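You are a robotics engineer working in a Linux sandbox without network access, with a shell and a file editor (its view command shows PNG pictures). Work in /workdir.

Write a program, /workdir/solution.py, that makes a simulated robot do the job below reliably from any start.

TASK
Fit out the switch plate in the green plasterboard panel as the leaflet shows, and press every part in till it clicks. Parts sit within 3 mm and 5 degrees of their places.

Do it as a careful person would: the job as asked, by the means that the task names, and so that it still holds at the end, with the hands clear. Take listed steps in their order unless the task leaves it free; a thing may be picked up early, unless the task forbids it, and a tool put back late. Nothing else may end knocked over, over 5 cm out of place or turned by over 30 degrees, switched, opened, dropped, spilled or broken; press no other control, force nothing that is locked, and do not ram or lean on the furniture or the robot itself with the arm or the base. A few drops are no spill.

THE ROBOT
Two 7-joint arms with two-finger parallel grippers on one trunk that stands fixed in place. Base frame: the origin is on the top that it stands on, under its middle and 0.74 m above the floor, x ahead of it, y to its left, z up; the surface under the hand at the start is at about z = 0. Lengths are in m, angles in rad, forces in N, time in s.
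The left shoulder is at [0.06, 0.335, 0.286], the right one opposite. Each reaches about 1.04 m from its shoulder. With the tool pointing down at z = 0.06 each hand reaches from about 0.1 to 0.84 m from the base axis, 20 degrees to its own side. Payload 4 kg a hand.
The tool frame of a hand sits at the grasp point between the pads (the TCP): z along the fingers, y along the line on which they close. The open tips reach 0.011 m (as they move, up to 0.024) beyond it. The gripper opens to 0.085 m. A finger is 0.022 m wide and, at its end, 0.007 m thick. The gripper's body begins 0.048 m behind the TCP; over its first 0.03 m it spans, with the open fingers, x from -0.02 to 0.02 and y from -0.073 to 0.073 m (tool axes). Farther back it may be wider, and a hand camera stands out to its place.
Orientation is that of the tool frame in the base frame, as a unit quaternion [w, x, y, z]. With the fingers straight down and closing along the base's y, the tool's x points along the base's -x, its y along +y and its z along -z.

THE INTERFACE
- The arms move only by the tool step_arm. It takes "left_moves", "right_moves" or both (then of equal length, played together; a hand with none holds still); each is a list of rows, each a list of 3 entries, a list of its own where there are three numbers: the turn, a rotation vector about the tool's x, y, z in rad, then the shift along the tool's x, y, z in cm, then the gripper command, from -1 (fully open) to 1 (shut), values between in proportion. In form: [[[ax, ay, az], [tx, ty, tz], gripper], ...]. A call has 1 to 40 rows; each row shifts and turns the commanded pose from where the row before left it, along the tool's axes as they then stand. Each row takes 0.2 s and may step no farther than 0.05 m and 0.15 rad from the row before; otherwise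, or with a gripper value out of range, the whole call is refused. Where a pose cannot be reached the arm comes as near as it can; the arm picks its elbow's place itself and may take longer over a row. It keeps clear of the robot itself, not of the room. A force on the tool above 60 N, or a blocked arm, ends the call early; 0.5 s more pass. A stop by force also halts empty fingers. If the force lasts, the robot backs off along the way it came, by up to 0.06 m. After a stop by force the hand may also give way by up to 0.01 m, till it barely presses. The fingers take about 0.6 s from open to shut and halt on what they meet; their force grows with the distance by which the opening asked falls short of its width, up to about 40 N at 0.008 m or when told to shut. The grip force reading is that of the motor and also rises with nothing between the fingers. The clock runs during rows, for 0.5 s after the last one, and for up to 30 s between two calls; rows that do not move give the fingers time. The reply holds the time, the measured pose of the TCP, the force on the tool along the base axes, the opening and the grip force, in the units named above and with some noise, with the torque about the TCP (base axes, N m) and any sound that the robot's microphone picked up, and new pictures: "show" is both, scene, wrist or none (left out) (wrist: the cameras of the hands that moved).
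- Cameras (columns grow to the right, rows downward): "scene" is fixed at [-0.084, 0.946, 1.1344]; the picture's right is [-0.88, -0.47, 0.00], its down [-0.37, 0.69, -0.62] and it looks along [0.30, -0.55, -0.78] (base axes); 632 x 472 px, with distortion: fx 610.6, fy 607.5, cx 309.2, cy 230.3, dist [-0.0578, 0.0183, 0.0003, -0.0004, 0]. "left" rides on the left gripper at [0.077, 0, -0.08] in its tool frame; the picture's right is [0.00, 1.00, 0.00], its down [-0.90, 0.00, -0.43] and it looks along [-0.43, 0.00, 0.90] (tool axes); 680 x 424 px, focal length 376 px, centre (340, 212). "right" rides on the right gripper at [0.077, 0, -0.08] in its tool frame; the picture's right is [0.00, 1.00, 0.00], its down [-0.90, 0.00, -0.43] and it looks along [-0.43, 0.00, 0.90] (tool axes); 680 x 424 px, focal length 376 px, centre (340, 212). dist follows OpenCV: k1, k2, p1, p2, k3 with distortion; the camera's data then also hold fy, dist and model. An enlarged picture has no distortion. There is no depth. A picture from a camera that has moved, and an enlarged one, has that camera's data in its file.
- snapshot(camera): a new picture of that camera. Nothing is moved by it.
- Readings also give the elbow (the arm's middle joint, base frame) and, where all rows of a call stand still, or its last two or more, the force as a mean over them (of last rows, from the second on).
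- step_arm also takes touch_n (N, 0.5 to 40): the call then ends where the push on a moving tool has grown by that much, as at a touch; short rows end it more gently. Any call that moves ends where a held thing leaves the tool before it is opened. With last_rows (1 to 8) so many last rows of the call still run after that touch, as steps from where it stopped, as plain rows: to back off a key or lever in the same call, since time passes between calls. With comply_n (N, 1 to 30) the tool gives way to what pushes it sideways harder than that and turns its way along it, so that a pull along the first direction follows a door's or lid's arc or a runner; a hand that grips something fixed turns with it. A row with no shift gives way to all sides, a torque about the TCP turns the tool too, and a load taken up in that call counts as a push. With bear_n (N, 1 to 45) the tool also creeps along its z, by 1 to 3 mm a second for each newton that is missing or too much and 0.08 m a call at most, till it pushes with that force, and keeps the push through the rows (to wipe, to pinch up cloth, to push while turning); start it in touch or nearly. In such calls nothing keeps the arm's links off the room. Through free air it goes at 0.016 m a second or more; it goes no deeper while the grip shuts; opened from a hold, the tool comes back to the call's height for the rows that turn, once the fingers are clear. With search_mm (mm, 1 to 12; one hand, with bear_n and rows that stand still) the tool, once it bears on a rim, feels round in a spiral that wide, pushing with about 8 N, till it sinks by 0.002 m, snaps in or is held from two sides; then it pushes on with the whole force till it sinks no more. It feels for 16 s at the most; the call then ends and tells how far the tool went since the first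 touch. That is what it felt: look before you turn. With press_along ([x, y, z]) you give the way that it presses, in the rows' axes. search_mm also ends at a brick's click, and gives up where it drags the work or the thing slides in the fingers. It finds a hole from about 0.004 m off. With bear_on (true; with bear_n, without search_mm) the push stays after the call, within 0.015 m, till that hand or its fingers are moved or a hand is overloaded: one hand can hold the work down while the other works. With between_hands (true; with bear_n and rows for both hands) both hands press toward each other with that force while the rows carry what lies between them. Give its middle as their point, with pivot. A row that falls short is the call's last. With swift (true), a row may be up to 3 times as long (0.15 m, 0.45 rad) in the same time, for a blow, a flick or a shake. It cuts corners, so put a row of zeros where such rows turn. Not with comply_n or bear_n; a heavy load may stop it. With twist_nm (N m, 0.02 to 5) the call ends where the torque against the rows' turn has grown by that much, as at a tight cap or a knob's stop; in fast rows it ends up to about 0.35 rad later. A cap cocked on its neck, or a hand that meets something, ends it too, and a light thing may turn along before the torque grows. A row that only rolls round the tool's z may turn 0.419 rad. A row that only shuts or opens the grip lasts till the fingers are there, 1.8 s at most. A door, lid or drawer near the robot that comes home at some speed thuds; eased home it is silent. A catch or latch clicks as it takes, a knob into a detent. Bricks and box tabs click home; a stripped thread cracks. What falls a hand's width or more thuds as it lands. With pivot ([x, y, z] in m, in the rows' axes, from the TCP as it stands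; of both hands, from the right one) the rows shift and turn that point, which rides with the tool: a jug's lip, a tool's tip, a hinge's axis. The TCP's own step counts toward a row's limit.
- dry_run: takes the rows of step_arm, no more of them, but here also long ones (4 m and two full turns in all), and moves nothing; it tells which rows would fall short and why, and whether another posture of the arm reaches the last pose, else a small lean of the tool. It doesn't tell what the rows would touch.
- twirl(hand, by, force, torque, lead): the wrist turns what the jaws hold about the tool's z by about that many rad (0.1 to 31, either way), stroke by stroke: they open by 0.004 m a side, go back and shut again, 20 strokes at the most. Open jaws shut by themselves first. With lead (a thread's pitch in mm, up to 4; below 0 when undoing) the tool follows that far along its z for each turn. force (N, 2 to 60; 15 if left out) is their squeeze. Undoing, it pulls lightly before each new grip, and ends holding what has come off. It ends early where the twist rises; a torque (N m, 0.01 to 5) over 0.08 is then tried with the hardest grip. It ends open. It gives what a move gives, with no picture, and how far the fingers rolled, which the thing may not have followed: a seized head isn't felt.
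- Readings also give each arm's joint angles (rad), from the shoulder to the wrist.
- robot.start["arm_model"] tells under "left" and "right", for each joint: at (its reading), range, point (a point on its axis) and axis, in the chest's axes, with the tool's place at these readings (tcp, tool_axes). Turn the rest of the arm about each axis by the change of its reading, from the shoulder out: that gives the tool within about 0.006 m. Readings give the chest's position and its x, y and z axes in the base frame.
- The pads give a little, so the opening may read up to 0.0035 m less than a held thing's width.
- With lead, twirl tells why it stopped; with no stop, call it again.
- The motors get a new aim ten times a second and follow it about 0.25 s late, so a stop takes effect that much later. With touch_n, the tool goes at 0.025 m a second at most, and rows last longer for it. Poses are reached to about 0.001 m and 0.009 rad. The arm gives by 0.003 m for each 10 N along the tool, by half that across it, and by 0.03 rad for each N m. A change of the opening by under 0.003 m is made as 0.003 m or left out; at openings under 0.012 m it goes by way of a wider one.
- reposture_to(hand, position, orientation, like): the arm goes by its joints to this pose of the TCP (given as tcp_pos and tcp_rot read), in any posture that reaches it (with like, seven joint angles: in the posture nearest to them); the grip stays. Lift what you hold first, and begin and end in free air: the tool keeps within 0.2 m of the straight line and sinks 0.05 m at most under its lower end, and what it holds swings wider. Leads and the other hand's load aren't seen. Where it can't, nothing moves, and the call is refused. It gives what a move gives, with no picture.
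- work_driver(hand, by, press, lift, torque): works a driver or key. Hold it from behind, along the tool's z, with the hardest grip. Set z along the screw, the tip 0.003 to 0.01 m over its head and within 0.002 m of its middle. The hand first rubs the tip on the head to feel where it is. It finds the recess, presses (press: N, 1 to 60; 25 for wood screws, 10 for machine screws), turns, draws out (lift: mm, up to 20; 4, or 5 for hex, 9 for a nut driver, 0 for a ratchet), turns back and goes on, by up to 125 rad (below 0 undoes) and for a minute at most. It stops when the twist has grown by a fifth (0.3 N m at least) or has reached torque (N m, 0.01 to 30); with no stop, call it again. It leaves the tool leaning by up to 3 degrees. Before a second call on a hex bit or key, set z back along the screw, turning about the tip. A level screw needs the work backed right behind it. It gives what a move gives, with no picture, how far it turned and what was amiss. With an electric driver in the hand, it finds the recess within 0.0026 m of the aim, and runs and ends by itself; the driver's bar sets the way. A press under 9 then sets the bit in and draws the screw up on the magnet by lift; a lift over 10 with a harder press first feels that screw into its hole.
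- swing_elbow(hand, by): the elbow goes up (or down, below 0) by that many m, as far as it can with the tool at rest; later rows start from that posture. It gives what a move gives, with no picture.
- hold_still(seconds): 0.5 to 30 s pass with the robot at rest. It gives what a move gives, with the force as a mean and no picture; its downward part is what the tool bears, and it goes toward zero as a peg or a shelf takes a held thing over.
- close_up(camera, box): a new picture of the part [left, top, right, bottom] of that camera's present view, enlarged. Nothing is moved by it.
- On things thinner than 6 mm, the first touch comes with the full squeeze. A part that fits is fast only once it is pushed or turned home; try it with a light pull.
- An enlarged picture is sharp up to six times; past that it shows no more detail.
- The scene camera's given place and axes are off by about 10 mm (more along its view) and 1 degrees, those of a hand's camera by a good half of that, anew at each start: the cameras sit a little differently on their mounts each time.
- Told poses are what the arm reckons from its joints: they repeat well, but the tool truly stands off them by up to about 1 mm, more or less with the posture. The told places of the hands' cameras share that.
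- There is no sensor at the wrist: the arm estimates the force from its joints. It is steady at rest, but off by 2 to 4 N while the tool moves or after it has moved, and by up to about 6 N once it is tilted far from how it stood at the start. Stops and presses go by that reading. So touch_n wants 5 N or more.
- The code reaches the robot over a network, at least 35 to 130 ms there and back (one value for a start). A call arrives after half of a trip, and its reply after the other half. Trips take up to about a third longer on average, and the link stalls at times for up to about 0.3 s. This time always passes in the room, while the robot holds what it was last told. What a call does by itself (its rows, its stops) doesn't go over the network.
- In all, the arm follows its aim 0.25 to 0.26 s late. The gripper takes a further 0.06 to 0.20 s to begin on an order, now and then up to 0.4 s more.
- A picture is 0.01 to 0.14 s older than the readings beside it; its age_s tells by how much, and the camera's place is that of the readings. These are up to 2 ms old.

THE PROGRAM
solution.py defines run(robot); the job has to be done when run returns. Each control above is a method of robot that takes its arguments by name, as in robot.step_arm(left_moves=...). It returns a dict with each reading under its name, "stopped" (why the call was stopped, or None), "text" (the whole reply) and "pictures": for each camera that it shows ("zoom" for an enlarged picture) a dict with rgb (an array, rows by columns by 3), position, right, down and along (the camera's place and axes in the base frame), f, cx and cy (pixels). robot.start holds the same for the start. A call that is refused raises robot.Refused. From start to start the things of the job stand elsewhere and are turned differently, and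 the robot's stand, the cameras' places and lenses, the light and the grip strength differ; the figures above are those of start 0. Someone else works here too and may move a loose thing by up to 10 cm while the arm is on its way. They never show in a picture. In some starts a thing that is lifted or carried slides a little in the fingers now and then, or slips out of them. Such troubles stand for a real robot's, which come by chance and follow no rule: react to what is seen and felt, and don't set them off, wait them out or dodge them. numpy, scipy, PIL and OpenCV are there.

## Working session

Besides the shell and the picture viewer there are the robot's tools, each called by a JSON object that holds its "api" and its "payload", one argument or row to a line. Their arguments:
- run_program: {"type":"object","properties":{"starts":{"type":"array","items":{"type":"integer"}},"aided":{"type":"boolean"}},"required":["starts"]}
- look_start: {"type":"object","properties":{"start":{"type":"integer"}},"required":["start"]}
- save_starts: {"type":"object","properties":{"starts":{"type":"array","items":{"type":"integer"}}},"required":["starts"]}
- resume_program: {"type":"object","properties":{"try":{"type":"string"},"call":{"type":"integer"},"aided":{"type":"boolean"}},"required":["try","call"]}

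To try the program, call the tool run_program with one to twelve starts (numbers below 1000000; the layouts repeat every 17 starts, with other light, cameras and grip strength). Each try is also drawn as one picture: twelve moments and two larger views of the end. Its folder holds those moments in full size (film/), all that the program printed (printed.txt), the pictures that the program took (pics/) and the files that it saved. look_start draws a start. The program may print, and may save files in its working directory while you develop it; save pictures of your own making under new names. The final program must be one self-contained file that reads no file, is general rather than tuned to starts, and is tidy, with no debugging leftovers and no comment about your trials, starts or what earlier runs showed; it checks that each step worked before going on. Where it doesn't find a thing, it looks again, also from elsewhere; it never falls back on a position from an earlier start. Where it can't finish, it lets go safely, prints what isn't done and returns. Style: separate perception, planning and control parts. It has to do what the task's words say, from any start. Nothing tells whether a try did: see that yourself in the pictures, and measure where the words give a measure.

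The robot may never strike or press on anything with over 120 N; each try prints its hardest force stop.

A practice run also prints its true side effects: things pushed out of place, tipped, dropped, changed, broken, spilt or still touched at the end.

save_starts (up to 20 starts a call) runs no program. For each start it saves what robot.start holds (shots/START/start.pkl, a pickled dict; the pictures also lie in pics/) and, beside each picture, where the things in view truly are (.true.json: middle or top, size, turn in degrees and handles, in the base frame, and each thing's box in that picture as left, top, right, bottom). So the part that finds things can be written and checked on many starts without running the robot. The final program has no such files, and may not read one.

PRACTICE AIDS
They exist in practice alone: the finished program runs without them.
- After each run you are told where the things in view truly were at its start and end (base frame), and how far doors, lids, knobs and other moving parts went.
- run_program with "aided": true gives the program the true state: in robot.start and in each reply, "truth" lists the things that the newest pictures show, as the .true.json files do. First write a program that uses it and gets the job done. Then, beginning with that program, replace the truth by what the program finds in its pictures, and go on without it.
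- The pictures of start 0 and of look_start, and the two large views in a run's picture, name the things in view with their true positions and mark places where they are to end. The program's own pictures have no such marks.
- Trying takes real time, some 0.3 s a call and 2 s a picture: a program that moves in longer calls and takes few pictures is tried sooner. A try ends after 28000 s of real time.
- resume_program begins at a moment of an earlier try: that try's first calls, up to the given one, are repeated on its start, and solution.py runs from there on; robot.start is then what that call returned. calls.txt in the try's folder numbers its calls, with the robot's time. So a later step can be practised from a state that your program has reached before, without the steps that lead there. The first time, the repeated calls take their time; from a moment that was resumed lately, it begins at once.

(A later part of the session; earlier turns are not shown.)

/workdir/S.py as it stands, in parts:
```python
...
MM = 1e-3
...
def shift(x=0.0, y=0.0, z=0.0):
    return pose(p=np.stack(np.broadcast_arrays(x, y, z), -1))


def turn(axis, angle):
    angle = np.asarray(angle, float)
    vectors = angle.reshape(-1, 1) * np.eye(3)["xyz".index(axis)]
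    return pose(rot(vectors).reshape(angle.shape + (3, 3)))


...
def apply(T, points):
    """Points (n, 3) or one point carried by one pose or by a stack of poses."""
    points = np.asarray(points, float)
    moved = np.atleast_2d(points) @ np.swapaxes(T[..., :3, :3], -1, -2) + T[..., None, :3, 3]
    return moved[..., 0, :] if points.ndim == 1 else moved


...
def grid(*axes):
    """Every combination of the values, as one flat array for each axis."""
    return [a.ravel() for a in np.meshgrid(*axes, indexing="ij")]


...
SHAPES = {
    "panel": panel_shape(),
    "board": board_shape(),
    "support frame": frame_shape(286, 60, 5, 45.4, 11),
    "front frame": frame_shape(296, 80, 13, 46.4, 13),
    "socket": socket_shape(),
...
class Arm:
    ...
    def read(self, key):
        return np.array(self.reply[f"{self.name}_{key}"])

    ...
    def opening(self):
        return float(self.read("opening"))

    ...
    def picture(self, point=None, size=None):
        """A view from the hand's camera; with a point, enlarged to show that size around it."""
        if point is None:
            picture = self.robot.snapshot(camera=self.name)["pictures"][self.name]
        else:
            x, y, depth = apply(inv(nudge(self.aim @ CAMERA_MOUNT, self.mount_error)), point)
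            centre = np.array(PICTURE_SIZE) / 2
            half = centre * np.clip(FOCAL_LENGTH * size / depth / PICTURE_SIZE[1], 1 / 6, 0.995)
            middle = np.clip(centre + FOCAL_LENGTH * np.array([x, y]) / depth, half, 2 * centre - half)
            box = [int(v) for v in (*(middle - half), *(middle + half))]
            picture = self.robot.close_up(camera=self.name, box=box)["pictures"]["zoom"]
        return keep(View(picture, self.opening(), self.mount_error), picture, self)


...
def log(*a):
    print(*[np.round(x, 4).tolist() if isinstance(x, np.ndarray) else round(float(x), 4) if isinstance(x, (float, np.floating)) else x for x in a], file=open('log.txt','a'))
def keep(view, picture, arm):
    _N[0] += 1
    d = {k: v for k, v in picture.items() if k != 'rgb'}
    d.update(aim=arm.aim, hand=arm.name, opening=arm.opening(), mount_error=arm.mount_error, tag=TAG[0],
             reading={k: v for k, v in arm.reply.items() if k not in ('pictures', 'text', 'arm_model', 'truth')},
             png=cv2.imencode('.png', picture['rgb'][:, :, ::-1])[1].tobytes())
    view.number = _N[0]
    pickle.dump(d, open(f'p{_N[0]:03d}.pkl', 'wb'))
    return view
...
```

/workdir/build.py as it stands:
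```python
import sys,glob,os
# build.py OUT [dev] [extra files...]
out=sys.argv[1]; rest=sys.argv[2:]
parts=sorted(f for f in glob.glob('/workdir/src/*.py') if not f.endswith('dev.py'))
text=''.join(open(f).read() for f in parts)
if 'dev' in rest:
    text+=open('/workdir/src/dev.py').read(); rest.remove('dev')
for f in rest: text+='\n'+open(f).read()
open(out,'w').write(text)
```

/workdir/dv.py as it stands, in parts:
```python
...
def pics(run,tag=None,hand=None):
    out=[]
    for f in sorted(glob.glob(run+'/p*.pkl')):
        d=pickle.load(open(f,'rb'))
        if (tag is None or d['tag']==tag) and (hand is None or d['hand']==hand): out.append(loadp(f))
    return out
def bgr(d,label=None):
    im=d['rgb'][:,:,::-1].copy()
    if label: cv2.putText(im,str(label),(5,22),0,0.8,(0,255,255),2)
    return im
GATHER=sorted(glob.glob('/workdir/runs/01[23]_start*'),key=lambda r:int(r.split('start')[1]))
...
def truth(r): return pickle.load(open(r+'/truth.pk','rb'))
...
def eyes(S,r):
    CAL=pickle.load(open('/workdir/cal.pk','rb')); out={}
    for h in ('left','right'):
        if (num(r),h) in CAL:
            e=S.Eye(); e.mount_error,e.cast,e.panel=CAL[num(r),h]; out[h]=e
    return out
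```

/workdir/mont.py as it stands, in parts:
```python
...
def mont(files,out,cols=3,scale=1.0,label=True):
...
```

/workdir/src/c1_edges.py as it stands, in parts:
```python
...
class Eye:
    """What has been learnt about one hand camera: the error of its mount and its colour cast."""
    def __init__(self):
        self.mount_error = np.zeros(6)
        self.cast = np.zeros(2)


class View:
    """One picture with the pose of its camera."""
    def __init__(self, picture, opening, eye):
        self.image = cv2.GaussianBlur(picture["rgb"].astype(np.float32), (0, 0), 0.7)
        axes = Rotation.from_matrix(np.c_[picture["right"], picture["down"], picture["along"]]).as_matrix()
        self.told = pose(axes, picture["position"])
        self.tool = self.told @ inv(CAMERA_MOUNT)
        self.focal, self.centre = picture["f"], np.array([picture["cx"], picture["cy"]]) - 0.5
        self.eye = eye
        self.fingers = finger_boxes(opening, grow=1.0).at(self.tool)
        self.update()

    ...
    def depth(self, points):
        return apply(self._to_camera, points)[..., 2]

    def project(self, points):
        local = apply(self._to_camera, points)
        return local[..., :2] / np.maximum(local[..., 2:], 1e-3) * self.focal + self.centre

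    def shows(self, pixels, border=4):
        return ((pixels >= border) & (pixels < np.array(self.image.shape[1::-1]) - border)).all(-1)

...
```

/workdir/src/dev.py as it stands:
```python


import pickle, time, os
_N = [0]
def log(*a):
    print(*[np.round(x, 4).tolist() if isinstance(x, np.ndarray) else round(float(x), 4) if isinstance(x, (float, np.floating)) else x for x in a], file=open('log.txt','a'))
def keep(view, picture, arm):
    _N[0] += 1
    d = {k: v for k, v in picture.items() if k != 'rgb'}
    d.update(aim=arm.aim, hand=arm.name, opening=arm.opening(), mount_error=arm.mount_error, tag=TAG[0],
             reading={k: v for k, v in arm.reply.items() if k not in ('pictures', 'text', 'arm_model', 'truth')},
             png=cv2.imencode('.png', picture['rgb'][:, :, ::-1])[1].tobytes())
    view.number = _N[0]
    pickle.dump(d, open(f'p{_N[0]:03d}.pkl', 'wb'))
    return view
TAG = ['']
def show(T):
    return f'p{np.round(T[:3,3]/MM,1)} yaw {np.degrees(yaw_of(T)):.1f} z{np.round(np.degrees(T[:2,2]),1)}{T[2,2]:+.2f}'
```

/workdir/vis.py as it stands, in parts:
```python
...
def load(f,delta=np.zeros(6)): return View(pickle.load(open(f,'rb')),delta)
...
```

```bash
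cd /workdir && cat dv.py mont.py /tmp/gather.py /tmp/t2.py; ls runs runs/012_start17 | head -120
```

```text
import pickle,glob,cv2,numpy as np,os
from mont import mont
def loadp(f):
    d=pickle.load(open(f,'rb')); d['rgb']=cv2.imdecode(np.frombuffer(d.pop('png'),np.uint8),1)[:,:,::-1].copy(); d['file']=f; return d
def pics(run,tag=None,hand=None):
    out=[]
    for f in sorted(glob.glob(run+'/p*.pkl')):
        d=pickle.load(open(f,'rb'))
        if (tag is None or d['tag']==tag) and (hand is None or d['hand']==hand): out.append(loadp(f))
    return out
def bgr(d,label=None):
    im=d['rgb'][:,:,::-1].copy()
    if label: cv2.putText(im,str(label),(5,22),0,0.8,(0,255,255),2)
    return im
GATHER=sorted(glob.glob('/workdir/runs/01[23]_start*'),key=lambda r:int(r.split('start')[1]))
def num(r): return int(r.split('start')[1].strip('/'))
def truth(r): return pickle.load(open(r+'/truth.pk','rb'))
def draw(S,shape,T,view,im=None,col=(0,255,0),hiders=None,r=1.0):
    im=np.clip(view.image[:,:,::-1],0,255).astype(np.uint8).copy() if im is None else im
    m=S.Matches(shape,T,view,0.5,hiders or S.Boxes())
    if m.count:
        for u,w in zip(m.pixels,m.weight): cv2.circle(im,(int(round(u[0]*16)),int(round(u[1]*16))),int(14*r),col if w>0.3 else (255,0,255),-1,cv2.LINE_AA,4)
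    return im
np.set_printoptions(suppress=True,linewidth=200)
def eyes(S,r):
    CAL=pickle.load(open('/workdir/cal.pk','rb')); out={}
    for h in ('left','right'):
        if (num(r),h) in CAL:
            e=S.Eye(); e.mount_error,e.cast,e.panel=CAL[num(r),h]; out[h]=e
    return out
import sys,cv2,numpy as np,os
def mont(files,out,cols=3,scale=1.0,label=True):
    ims=[]
    for f in files:
        im=cv2.imread(f) if isinstance(f,str) else f
        can=np.zeros((424,680,3),np.uint8)
        if im.shape[0]>424 or im.shape[1]>680:
            s=min(424/im.shape[0],680/im.shape[1]); im=cv2.resize(im,None,fx=s,fy=s,interpolation=cv2.INTER_AREA)
        im=im[:424,:680]; can[:im.shape[0],:im.shape[1]]=im
        if label and isinstance(f,str): cv2.putText(can,os.path.basename(f)[:-4],(5,18),0,0.6,(0,255,255),2)
        ims.append(can)
    while len(ims)%cols: ims.append(ims[0]*0)
    M=np.vstack([np.hstack(ims[i:i+cols]) for i in range(0,len(ims),cols)])
    if scale!=1: M=cv2.resize(M,None,fx=scale,fy=scale,interpolation=cv2.INTER_AREA)
    cv2.imwrite(out,M,[1,88])
if __name__=='__main__':
    mont(sys.argv[4:],sys.argv[1],int(sys.argv[2]),float(sys.argv[3]))
def run(robot):
    things={}
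    def learn(l):
        for t in l or []: things[(t['name'],tuple(np.round(t['centre'],2)))]=t
    learn(robot.start.get('truth')); pickle.dump(robot.start.get('truth'),open('truth.pk','wb'))
    L,R=Arm(robot,'left'),Arm(robot,'right')
    pt=[t for t in things.values() if 'panel' in t['name']][0]
    P=shift(pt['centre'][0],pt['centre'][1],0.06)@turn('z',np.radians(pt['yaw']))
    obs=Boxes.spanning((0,620,-650,650,-50,85),(640,900,-330,330,0,330),(600,900,-330,330,0,150),(-100,70,-70,70,0,900))
    park=lambda a: shift(0.36,0.50*a.side,0.26)@turn('z',0.3*a.side)@FINGERS_DOWN
    t0=time.time()
    for a,o in ((L,R),(R,L)):
        try:
            o.travel(park(o),obs); 
            r=o.reply['time_s']; o.reposture(park(o)); log('reposture',o.reply['time_s']-r,o.read('joint angles'),posture(o.side,o.aim),o.reply['text'][:200].split('\n')[0])
            def look(p,d,seen=(),slant=0.):
                T=plan_view(a.side,a.aim,np.array(p),d,obs,seen,slant)
                if T is None: log('no view',p); return False
                a.travel(T,obs)
                if a._posture_drift()>0.6:
                    log('swing from',a.reply['time_s'],a.read('joint angles')); a._note(robot.swing_elbow(hand=a.name,by=0.2)); log(' moved',apart(a.measured(),T)[0])
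                log(TAG[0],a.reply['time_s'],a.read('joint angles'),'drift',a._posture_drift(),'margin',reach_margin(a.side,a.aim)); return True
            for x,y in ((0.30,0.22),(0.50,0.20),(0.50,0.42),(0.30,0.44)):
                TAG[0]='survey'
                if look((x,y*a.side,0),0.38): a.picture()
            for hd,lean,d in ((-2.0,0.45,0.30),(-1.0,0.1,0.26),(0,0.45,0.34),(0.9,0.1,0.26),(1.9,0.45,0.30),(2.9,0.0,0.26)):
                TAG[0]='cal'
                az=np.arctan2(P[1,3]-0.335*a.side,P[0,3]-0.06)
                T=turn('z',az+(hd-0.4)*a.side)@FINGERS_DOWN@turn('y',lean); C=T@CAMERA_MOUNT; T[:3,3]=P[:3,3]-d*C[:3,2]-C[:3,3]
                if reach_margin(a.side,T)<0.1 or clearance(hand_boxes(0.085),T[None],obs)[0]<0.015: log('skip cal',hd); continue
                a.travel(T,obs); log('cal',a.read('joint angles'),'drift',a._posture_drift()); a.picture()
            if a is L:
                TAG[0]='leaflet'
                a.travel(shift(0.45,-0.05,0.22)@turn('z',np.pi)@FINGERS_DOWN@turn('y',-0.3),obs); a.picture(); a.picture(np.array([0.68,-0.06,0.05]),0.2)
            p=apply(P,[0,0.055,0]); az=np.arctan2(p[1]-0.335*a.side,p[0]-0.06)
            T=shift(p[0],p[1],0.06+0.0238+0.012)@turn('z',az)@FINGERS_DOWN
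            if reach_margin(a.side,T)>0.08:
                a.width=0; a.travel(raised(T,0.04),obs); a.line(T); TAG[0]='closed'; a.picture()
                s=a.follow(line_path(a.aim,raised(T,-0.02),0.002),touch_n=6); z1=a.measured()[2,3]
                a.follow(np.array([a.aim]*5),bear_n=5); z2=a.measured()[2,3]; f=a.read('ft_force')
                a.follow(np.array([a.aim]*5),bear_n=1.5); z3=a.measured()[2,3]
                log('TOUCH',a.name,z1-0.0238,z2-0.0238,z3-0.0238,f,a.read('ft_force'),s and s[:300])
                a.width=FULL_OPENING; a.follow(line_path(a.aim,raised(a.aim,0.07)))
            for t in things.values():
                if 'panel' in t['name'] or 'board' in t['name'] or t['centre'][1]*a.side<0: continue
                TAG[0]=t['name']; seen=[]; fr='frame' in t['name']
                for k in range(2):
                    if look(t['centre'],0.32 if fr else 0.24,seen,0.4):
                        seen.append((a.aim@CAMERA_MOUNT)[:3,3]); a.picture(*(() if fr else (np.array(t['centre']),0.10)))
        except Setback as e: log('SETBACK',e)
    log('real',time.time()-t0,L.sounds,R.sounds)
import sys; sys.path.insert(0,'/workdir')
import S; from S import *; from dv import *
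np.set_printoptions(suppress=True,linewidth=200)
def chroma(c): return np.log(c[...,[0,2]]+2)-np.log(c[...,1:2]+2)
def sample(v,P):
    u=v.project(P); ok=v.shows(u)&~behind(v.fingers,P,v.origin); u=u[ok].astype(int); return v.image[u[:,1],u[:,0]]
CAL={}
for r in GATHER:
    t=[t for t in truth(r) if 'panel' in t['name']][0]; P=shift(*t['centre'][:2],0.06)@turn('z',np.radians(t['yaw']))
    for h in ('left','right'):
        eye=Eye(); vs=[]; Ts=[]; sc=[]
        for d in pics(r,'cal',h):
            v=View(d,d['opening'],eye); x,y=grid(np.linspace(-.13,.13,20),[0.05,0.06]); c=np.median(sample(v,apply(P,np.c_[x,y,0*x])),0)
            eye.cast=chroma(c)-[-0.06,-0.175]
            ch=chroma(v.image)-eye.cast-[-0.06,-0.175]; real=v.image
            m=(np.linalg.norm(ch,axis=2)<0.05).astype(np.uint8); m=cv2.morphologyEx(m,cv2.MORPH_OPEN,np.ones((5,5)))
            v.image=cv2.GaussianBlur(np.dstack([m*100.]*3).astype(np.float32),(0,0),1)
            T=fit(SHAPES['panel'],P,[v],(12,12,8,8,5,5,3,3),(0.03,0.03,0.1,0.05,0.05,0.05)); v.image=real
            T=fit(SHAPES['panel'],T,[v],COARSE+FINE); s=edge_support(SHAPES['panel'],T,[v]); sc.append(s)
            if s>0.6: vs.append(v); Ts.append(T)
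        if len(vs)<3: print(num(r),h,'few',np.round(sc,2)); continue
        T,res=calibrate(eye,vs,Ts); CAL[num(r),h]=(eye.mount_error,eye.cast,T)
        print(num(r),h[0],np.round(sc,2),np.round(np.degrees(eye.mount_error[:3]),2),np.round(eye.mount_error[3:]/MM,1),'res',np.round(res,1),'dP',np.round((T-P)[:2,3]/MM,1))
pickle.dump(CAL,open('/workdir/cal.pk','wb'))
runs:
002_start1
003_start3
004_start3
005_start3
006_start3
007_start3
008_start3
009_start3
010_start3
011_start0
011_start1
011_start2
012_start17
012_start18
012_start19
012_start20
012_start21
012_start22
012_start23
012_start24
012_start25
012_start26
012_start27
012_start28
013_start29
013_start30
013_start31
013_start32
013_start33

runs/012_start17:
calls.txt
film
film.png
log.txt
p001.pkl
p002.pkl
p003.pkl
p004.pkl
p005.pkl
p006.pkl
p007.pkl
p008.pkl
p009.pkl
p010.pkl
p011.pkl
p012.pkl
p013.pkl
p014.pkl
p015.pkl
p016.pkl
p017.pkl
p018.pkl
p019.pkl
p020.pkl
p021.pkl
p022.pkl
p023.pkl
p024.pkl
p025.pkl
p026.pkl
p027.pkl
p028.pkl
p029.pkl
p030.pkl
p031.pkl
p032.pkl
p033.pkl
p034.pkl
p035.pkl
p036.pkl
p037.pkl
p038.pkl
p039.pkl
p040.pkl
p041.pkl
p042.pkl
p043.pkl
p044.pkl
p045.pkl
p046.pkl
p047.pkl
p048.pkl
p049.pkl
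p050.pkl
p051.pkl
pics
printed.txt
solution.py
truth.pk
```

```bash
cd /workdir && python3 -c "
from dv import *
for t in truth(GATHER[0]): print(t)
"; ls start0/pics; ls runs/012_start17/pics | head -5; cat runs/012_start17/calls.txt | head -20
```

```text
{'name': 'plasterboard panel', 'centre': [0.299, 0.003, 0.03], 'size': [0.33, 0.17, 0.06], 'yaw': 165.0, 'tilt': 0, 'foot_top_z': [0.0, 0.06]}
{'name': 'support frame', 'centre': [0.402, 0.496, 0.013], 'size': [0.286, 0.06, 0.011], 'yaw': 16.0, 'tilt': 7, 'foot_top_z': [-0.001, 0.027]}
{'name': 'socket module', 'centre': [0.277, 0.37, 0.03], 'size': [0.045, 0.045, 0.041], 'yaw': 149.0, 'tilt': 0, 'foot_top_z': [0.009, 0.05]}
{'name': 'switch module', 'centre': [0.589, 0.386, 0.017], 'size': [0.022, 0.045, 0.036], 'yaw': 9.0, 'tilt': 72, 'foot_top_z': [-0.002, 0.037]}
{'name': 'rocker', 'centre': [0.289, -0.194, 0.014], 'size': [0.022, 0.045, 0.009], 'yaw': -63.0, 'tilt': 0, 'foot_top_z': [0.009, 0.018]}
{'name': 'switch module', 'centre': [0.481, 0.348, 0.02], 'size': [0.022, 0.045, 0.036], 'yaw': -168.0, 'tilt': 86, 'foot_top_z': [0.007, 0.032]}
{'name': 'rocker', 'centre': [0.217, -0.276, 0.005], 'size': [0.022, 0.045, 0.009], 'yaw': 13.0, 'tilt': 0, 'foot_top_z': [0.0, 0.009]}
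{'name': 'aerial module', 'centre': [0.59, 0.297, 0.017], 'size': [0.022, 0.045, 0.042], 'yaw': -14.0, 'tilt': 69, 'foot_top_z': [-0.002, 0.037]}
{'name': 'data module', 'centre': [0.471, 0.254, 0.02], 'size': [0.022, 0.045, 0.041], 'yaw': 162.0, 'tilt': 86, 'foot_top_z': [0.007, 0.032]}
{'name': 'dimmer module', 'centre': [0.328, 0.253, 0.034], 'size': [0.045, 0.045, 0.05], 'yaw': -100.0, 'tilt': 0, 'foot_top_z': [0.009, 0.059]}
{'name': 'round hole cover', 'centre': [0.361, -0.169, 0.014], 'size': [0.022, 0.045, 0.009], 'yaw': -145.0, 'tilt': 0, 'foot_top_z': [0.009, 0.018]}
{'name': 'square hole cover', 'centre': [0.382, -0.23, 0.014], 'size': [0.022, 0.045, 0.009], 'yaw': 101.0, 'tilt': 0, 'foot_top_z': [0.009, 0.018]}
{'name': 'dimmer cover', 'centre': [0.465, -0.185, 0.014], 'size': [0.045, 0.045, 0.009], 'yaw': -90.0, 'tilt': 0, 'foot_top_z': [0.009, 0.018]}
{'name': 'front frame', 'centre': [0.42, -0.333, 0.016], 'size': [0.296, 0.08, 0.013], 'yaw': 0.0, 'tilt': 0, 'foot_top_z': [0.009, 0.022]}
{'name': 'dimmer knob', 'centre': [0.565, -0.225, 0.017], 'size': [0.03, 0.03, 0.016], 'yaw': -114.0, 'tilt': 0, 'foot_top_z': [0.009, 0.025]}
{'name': 'dust stopper', 'centre': [0.525, -0.159, 0.023], 'size': [0.037, 0.037, 0.027], 'yaw': -167.0, 'tilt': 0, 'foot_top_z': [0.009, 0.036]}
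000_left.json
000_left.png
000_right.json
000_right.png
000_scene.json
000_scene.png
000_left.json
000_left.png
000_right.json
000_right.png
000_scene.json
1 0.1 s dry_run
2 6.5 s step_arm
3 7.3 s reposture_to
4 7.4 s dry_run
5 9.8 s step_arm
6 11.9 s swing_elbow
7 11.9 s snapshot
8 12.1 s dry_run
9 14.1 s step_arm
10 14.1 s snapshot
11 14.3 s dry_run
12 16.5 s step_arm
13 16.6 s snapshot
14 16.7 s dry_run
15 18.9 s step_arm
16 18.9 s snapshot
17 19.0 s dry_run
18 23.6 s step_arm
19 23.7 s snapshot
20 23.8 s dry_run
```

View /workdir/start0/pics/000_scene.png

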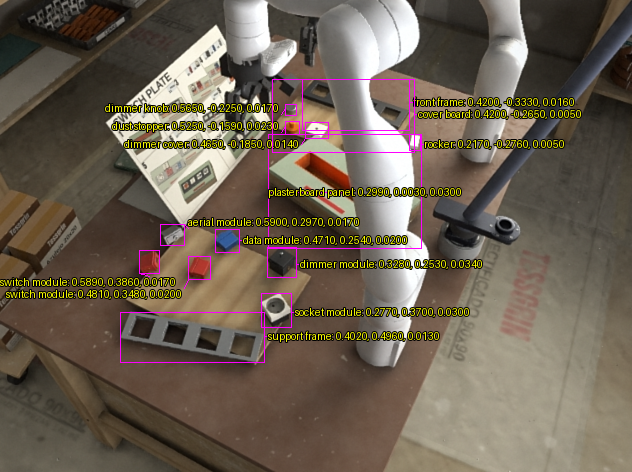

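```bash
cd /workdir && python3 -c "
from dv import *
ds=pics(GATHER[0],'survey')
mont([bgr(d) for d in ds],'v/a.jpg',3,0.85)
"
```

```text
(no output)
```

View /workdir/v/a.jpg

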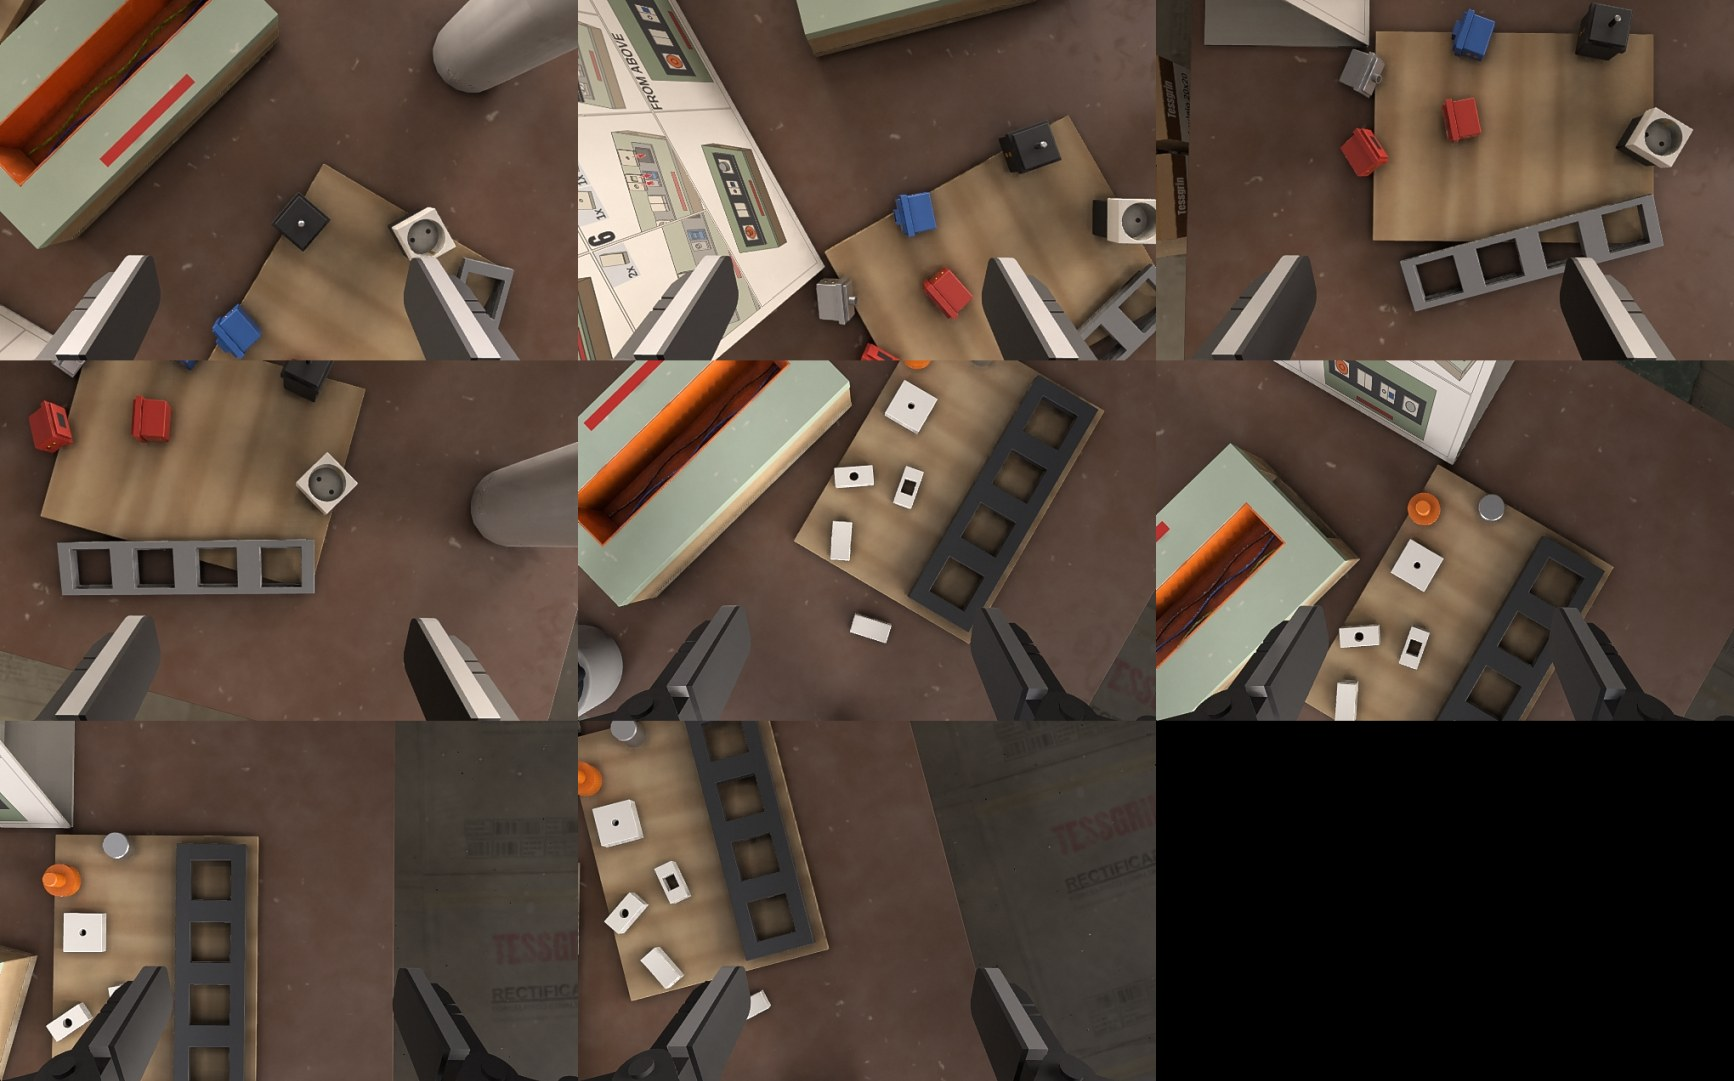

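```bash
cd /workdir && python3 - <<'E'
import json,glob
for f in sorted(glob.glob('shots/*/pics/000_scene.true.json'),key=lambda s:int(s.split('/')[1])):
    d=json.load(open(f))
    L=d if isinstance(d,list) else d.get('things',d)
    print(f.split('/')[1],[(t['name'],t.get('centre'),t.get('size'),t.get('yaw')) for t in L if 'leaf' in t['name'] or t['name'].endswith(' board')])
E
python3 -c "
from dv import *
ds=[pics(r,'leaflet')[0] for r in GATHER[:6]]
mont([bgr(d) for d in ds],'v/a.jpg',3,0.7)
"
```

```text
0 [('cover board', [0.42, -0.265, 0.005], [0.24, 0.32, 0.009], -90.0)]
1 []
2 []
3 []
4 []
5 []
6 []
7 []
8 []
9 []
10 []
11 []
12 []
13 []
14 []
15 []
16 [('cover board', [0.37, -0.315, 0.005], [0.24, 0.32, 0.009], -90.0)]
```

View /workdir/v/a.jpg

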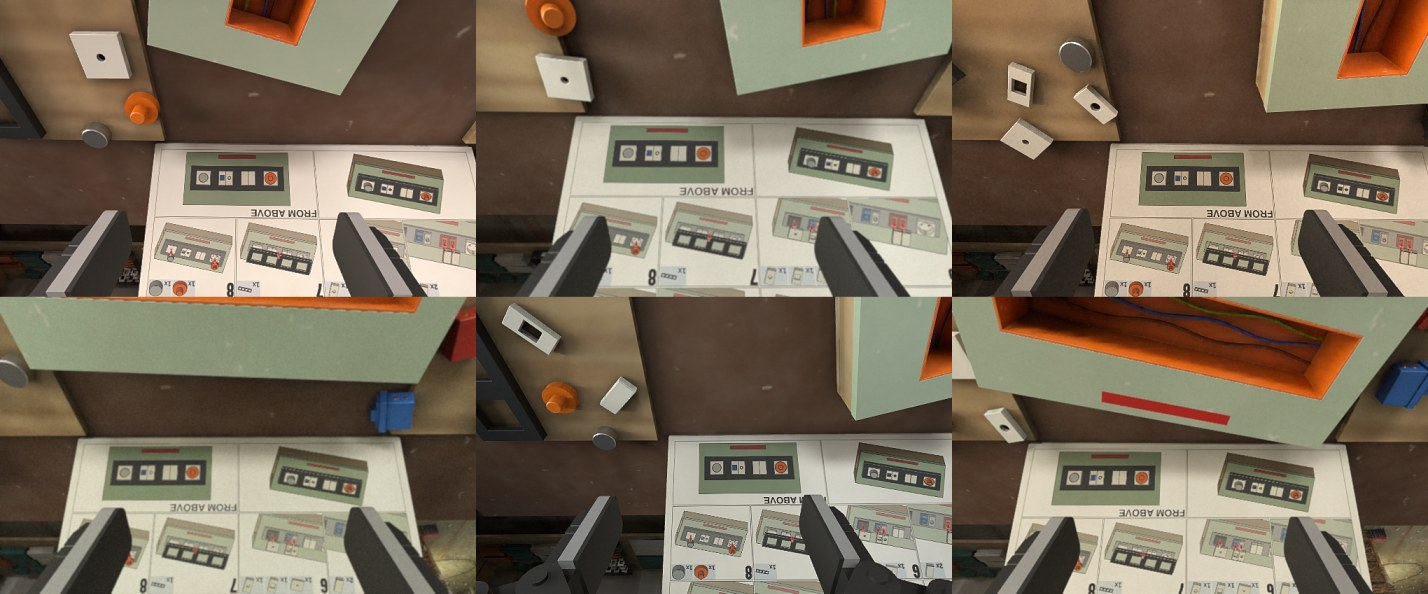

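```bash
cd /workdir && cat > src/c2_colours.py <<'E'


# ======================================================================================
# Perception: colours and footprints
# ======================================================================================

# Colours as log(R / G), log(B / G), which light and shade leave unchanged.
COLOURS = {"green": (-0.06, -0.175), "wood": (0.18, -0.33), "table": (0.24, -0.22), "grey": (0.01, -0.06),
           "red": (0.90, -0.17), "blue": (-0.50, 0.45), "orange": (0.57, -0.95)}
MAP_LOW, MAP_HIGH, CELL = np.array([-0.04, -0.70]), np.array([0.76, 0.70]), 2 * MM


def chroma(rgb):
    return np.log(rgb[..., [0, 2]] + 2) - np.log(rgb[..., 1:2] + 2)


def colour_cast(views):
    """The colour cast that best explains panel, boards and table in the views."""
    step, bins = 0.005, 240
    pixels = np.concatenate([chroma(view.image[::3, ::3]).reshape(-1, 2) for view in views])
    counts = np.histogram2d(*pixels.T, bins, [(-step * bins / 2, step * bins / 2)] * 2)[0]
    counts = np.log(cv2.GaussianBlur(counts, (0, 0), 2) + 1)
    casts = np.c_[tuple(grid(*[np.arange(-0.13, 0.13, step)] * 2))]
    score = sum(counts[tuple(np.int32((casts + COLOURS[name]) / step + bins / 2).T)] for name in ("green", "wood", "table"))
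    return casts[score.argmax()]


def colour_mask(view, *names):
    """The pixels whose nearest known colour is one of those named."""
    if view.labels is None:
        tint = cv2.GaussianBlur(chroma(view.image), (0, 0), 1.0) - view.eye.cast
        tint[view.image.max(2) > 248] *= 0.3
        view.labels = np.linalg.norm(tint[:, :, None] - np.array(list(COLOURS.values())), axis=3).argmin(2)
    return np.isin(view.labels, [list(COLOURS).index(name) for name in names])


def outline_mask(view, bodies, grow=0):
    """The pixels covered by convex bodies, each given by its corners, and grow pixels round them."""
    mask = np.zeros(view.image.shape[:2], np.uint8)
    for corners in bodies:
        corners = corners[view.depth(corners) > 0.01]
        if len(corners) > 2:
            cv2.fillConvexPoly(mask, cv2.convexHull(np.int32(view.project(corners) * 8)), 1, shift=3)
    return cv2.dilate(mask, np.ones((2 * grow + 1,) * 2)) > 0


def solids_at(shape, T):
    return [apply(T, corners) for _, _, corners in shape.solids]


def cell_points(cells, height):
    cells = np.asarray(cells, float)
    return np.concatenate([MAP_LOW + cells * CELL, np.full_like(cells[..., :1], height)], -1)


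def overhead(views, colours, height, hiders=()):
    """A map of a level plane: the share of the views that show the colours at each cell; nan if none sees it."""
    cells = np.moveaxis(np.indices(np.int32((MAP_HIGH - MAP_LOW) / CELL)), 0, -1)
    points = cell_points(cells.reshape(-1, 2), height)
    votes, voters = np.zeros(len(points)), np.zeros(len(points))
    for view in views:
        pixels = view.project(points)
        inside = np.flatnonzero(view.shows(pixels))
        columns, rows = np.int32(pixels[inside] + 0.5).T
        free = ~outline_mask(view, [*view.fingers.corners(), *hiders], 2)[rows, columns]
        votes[inside] += free & colour_mask(view, *colours)[rows, columns]
        voters[inside] += free
    return (votes / np.where(voters > 0, voters, np.nan)).reshape(cells.shape[:2])


def footprint(shape, T, size, origin):
    """The map cells that a shape covers at a pose; origin is the place of the first cell."""
    mask = np.zeros(size, np.uint8)
    for corners in solids_at(shape, T):
        cv2.fillConvexPoly(mask, cv2.convexHull(np.int32((corners[:, 1::-1] - origin[::-1]) / CELL * 8)), 1, shift=3)
    return mask


def match_footprint(chart, shape, height, count=1):
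    """The level poses at which the shape's footprint, with an empty ring round it, fits a map best."""
    half = int(shape.radius / CELL) + 8
    evidence = np.float32(np.nan_to_num(2 * chart - 1))
    found = []
    for yaw in np.arange(0, np.pi, np.pi / 60):
        inside = footprint(shape, turn("z", yaw), (2 * half + 1,) * 2, np.full(2, -half * CELL))
        ring = cv2.dilate(inside, np.ones((11, 11))) - inside
        score = cv2.filter2D(evidence, -1, np.float32(inside / inside.sum() - ring / ring.sum()), borderType=cv2.BORDER_CONSTANT)
        cell = np.unravel_index(score.argmax(), score.shape)
        found.append((score[cell] / 2, shift(*cell_points(cell, height)) @ turn("z", yaw)))
    return sorted(found, key=lambda entry: -entry[0])[:count]
E
python3 - <<'E'
import re
p='/workdir/src/c1_edges.py'; s=open(p).read()
s=s.replace("        self.eye = eye\n        self.fingers","        self.eye, self.labels = eye, None\n        self.fingers")
open(p,'w').write(s)
p='/workdir/src/e_control.py'; s=open(p).read()
s=s.replace("self.mount_error = np.zeros(6)","self.eye = Eye()").replace("CAMERA_MOUNT, self.mount_error","CAMERA_MOUNT, self.eye.mount_error").replace("self.opening(), self.mount_error","self.opening(), self.eye")
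open(p,'w').write(s)
p='/workdir/src/dev.py'; s=open(p).read()
s=s.replace("mount_error=arm.mount_error","mount_error=arm.eye.mount_error, cast=arm.eye.cast")
open(p,'w').write(s)
E
python3 build.py S.py dev
cat > /tmp/t3.py <<'E'
import sys; sys.path.insert(0,'/workdir')
import S; from S import *; from dv import *
ims=[]
for r in GATHER:
    E=eyes(S,r); t=time.time()
    if len(E)<2: continue
    vs=[]
    for h in E:
        v=[View(d,d['opening'],E[h]) for d in pics(r,'survey',h)]
        c=colour_cast(v); print(num(r),h,np.round(c-E[h].cast,3),end=' '); E[h].cast=c; vs+=v
    hid=solids_at(SHAPES['panel'],E['left'].panel)
    im=np.zeros((400,700,3))
    for cols,c in ((('grey','green'),(255,255,255)),(('red',),(0,0,255)),(('blue',),(255,0,0)),(('orange',),(0,140,255)),(('wood',),(30,80,90))):
        m=overhead(vs,cols,0.009,hid); im+=np.nan_to_num(m)[:400,:700,None]**3*c
    im[np.isnan(m)]=(0,50,0); print(time.time()-t)
    ims.append(im[::-1,::-1].astype(np.uint8))
mont(ims[:9],'/workdir/v/a.jpg',3,0.95); mont(ims[9:],'/workdir/v/b.jpg',3,0.95)
E
python3 /tmp/t3.py
```

```text
17 left [-0.005  0.006] 17 right [-0.002  0.001] Traceback (most recent call last):
  File "/tmp/t3.py", line 14, in <module>
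    m=overhead(vs,cols,0.009,hid); im+=np.nan_to_num(m)[:400,:700,None]**3*c
                                   ^^^^^^^^^^^^^^^^^^^^^^^^^^^^^^^^^^^^^^^^^
ValueError: operands could not be broadcast together with shapes (400,700,3) (400,699,3) (400,700,3) 
```

View /workdir/v/a.jpg

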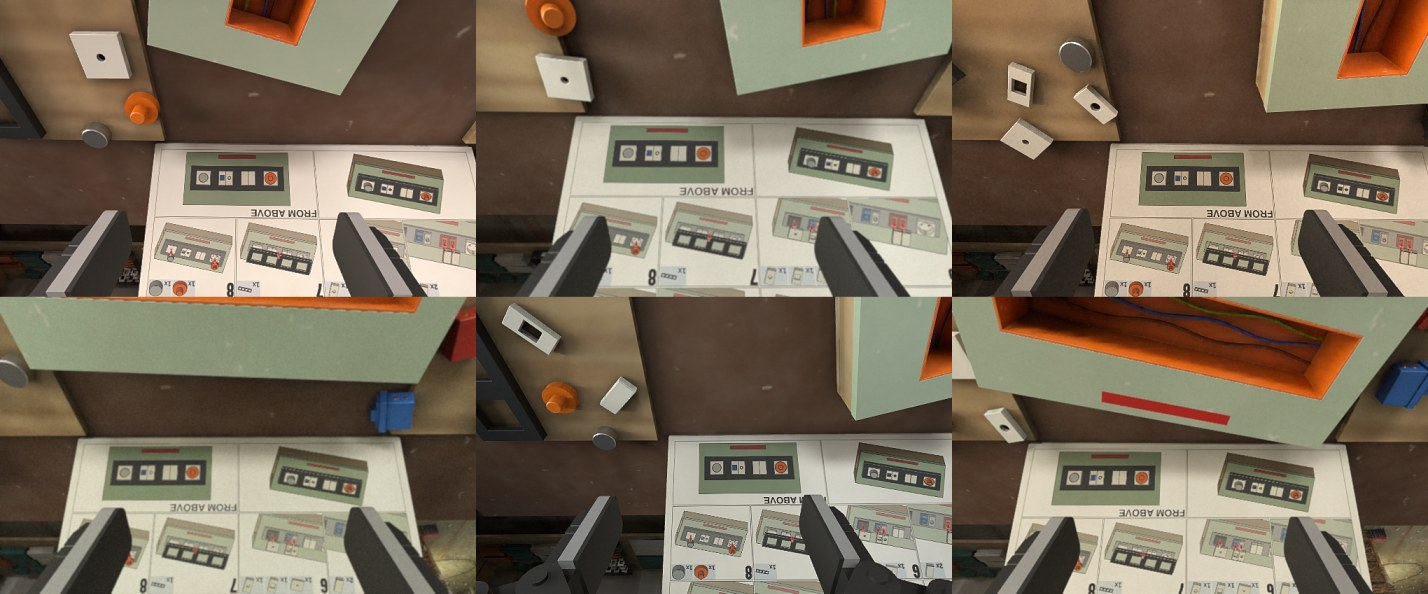

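```bash
cd /workdir && sed -i 's/^MAP_LOW, MAP_HIGH, CELL = .*/MAP_LOW, MAP_SIZE, CELL = np.array([-0.04, -0.70]), (400, 700), 2 * MM/; s/np.indices(np.int32((MAP_HIGH - MAP_LOW) \/ CELL))/np.indices(MAP_SIZE)/' src/c2_colours.py && python3 build.py S.py dev && python3 /tmp/t3.py
```

```text
17 left [-0.005  0.006] 17 right [-0.002  0.001] 1.703385353088379
18 left [ 0.001 -0.003] 18 right [0.    0.002] 1.6116724014282227
19 left [-0.001  0.007] 19 right [-0.002 -0.006] 1.7024898529052734
20 left [0.003 0.003] 20 right [-0.002 -0.001] 2.2958149909973145
21 left [-0.     0.004] 21 right [-0.011 -0.013] 1.6571502685546875
22 left [0.007 0.   ] 22 right [-0.005 -0.004] 1.6142990589141846
23 left [-0.003 -0.001] 23 right [-0.005 -0.005] 1.6676394939422607
24 left [-0.001  0.004] 24 right [-0.    -0.008] 1.8674309253692627
26 left [0.001 0.002] 26 right [-0.002 -0.009] 1.686868667602539
27 left [-0.007  0.003] 27 right [-0.007 -0.009] 1.5971553325653076
28 left [ 0.001 -0.001] 28 right [-0.008 -0.012] 1.6953105926513672
29 left [-0.005 -0.   ] 29 right [-0.01  -0.009] 1.758335828781128
30 left [ 0.003 -0.001] 30 right [-0.002 -0.005] 1.9241933822631836
31 left [-0.003  0.001] 31 right [-0.005 -0.005] 1.617365837097168
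32 left [-0.004  0.005] 32 right [ 0.001 -0.001] 1.7123477458953857
33 left [0.004 0.003] 33 right [-0.    -0.003] 1.681839942932129
```

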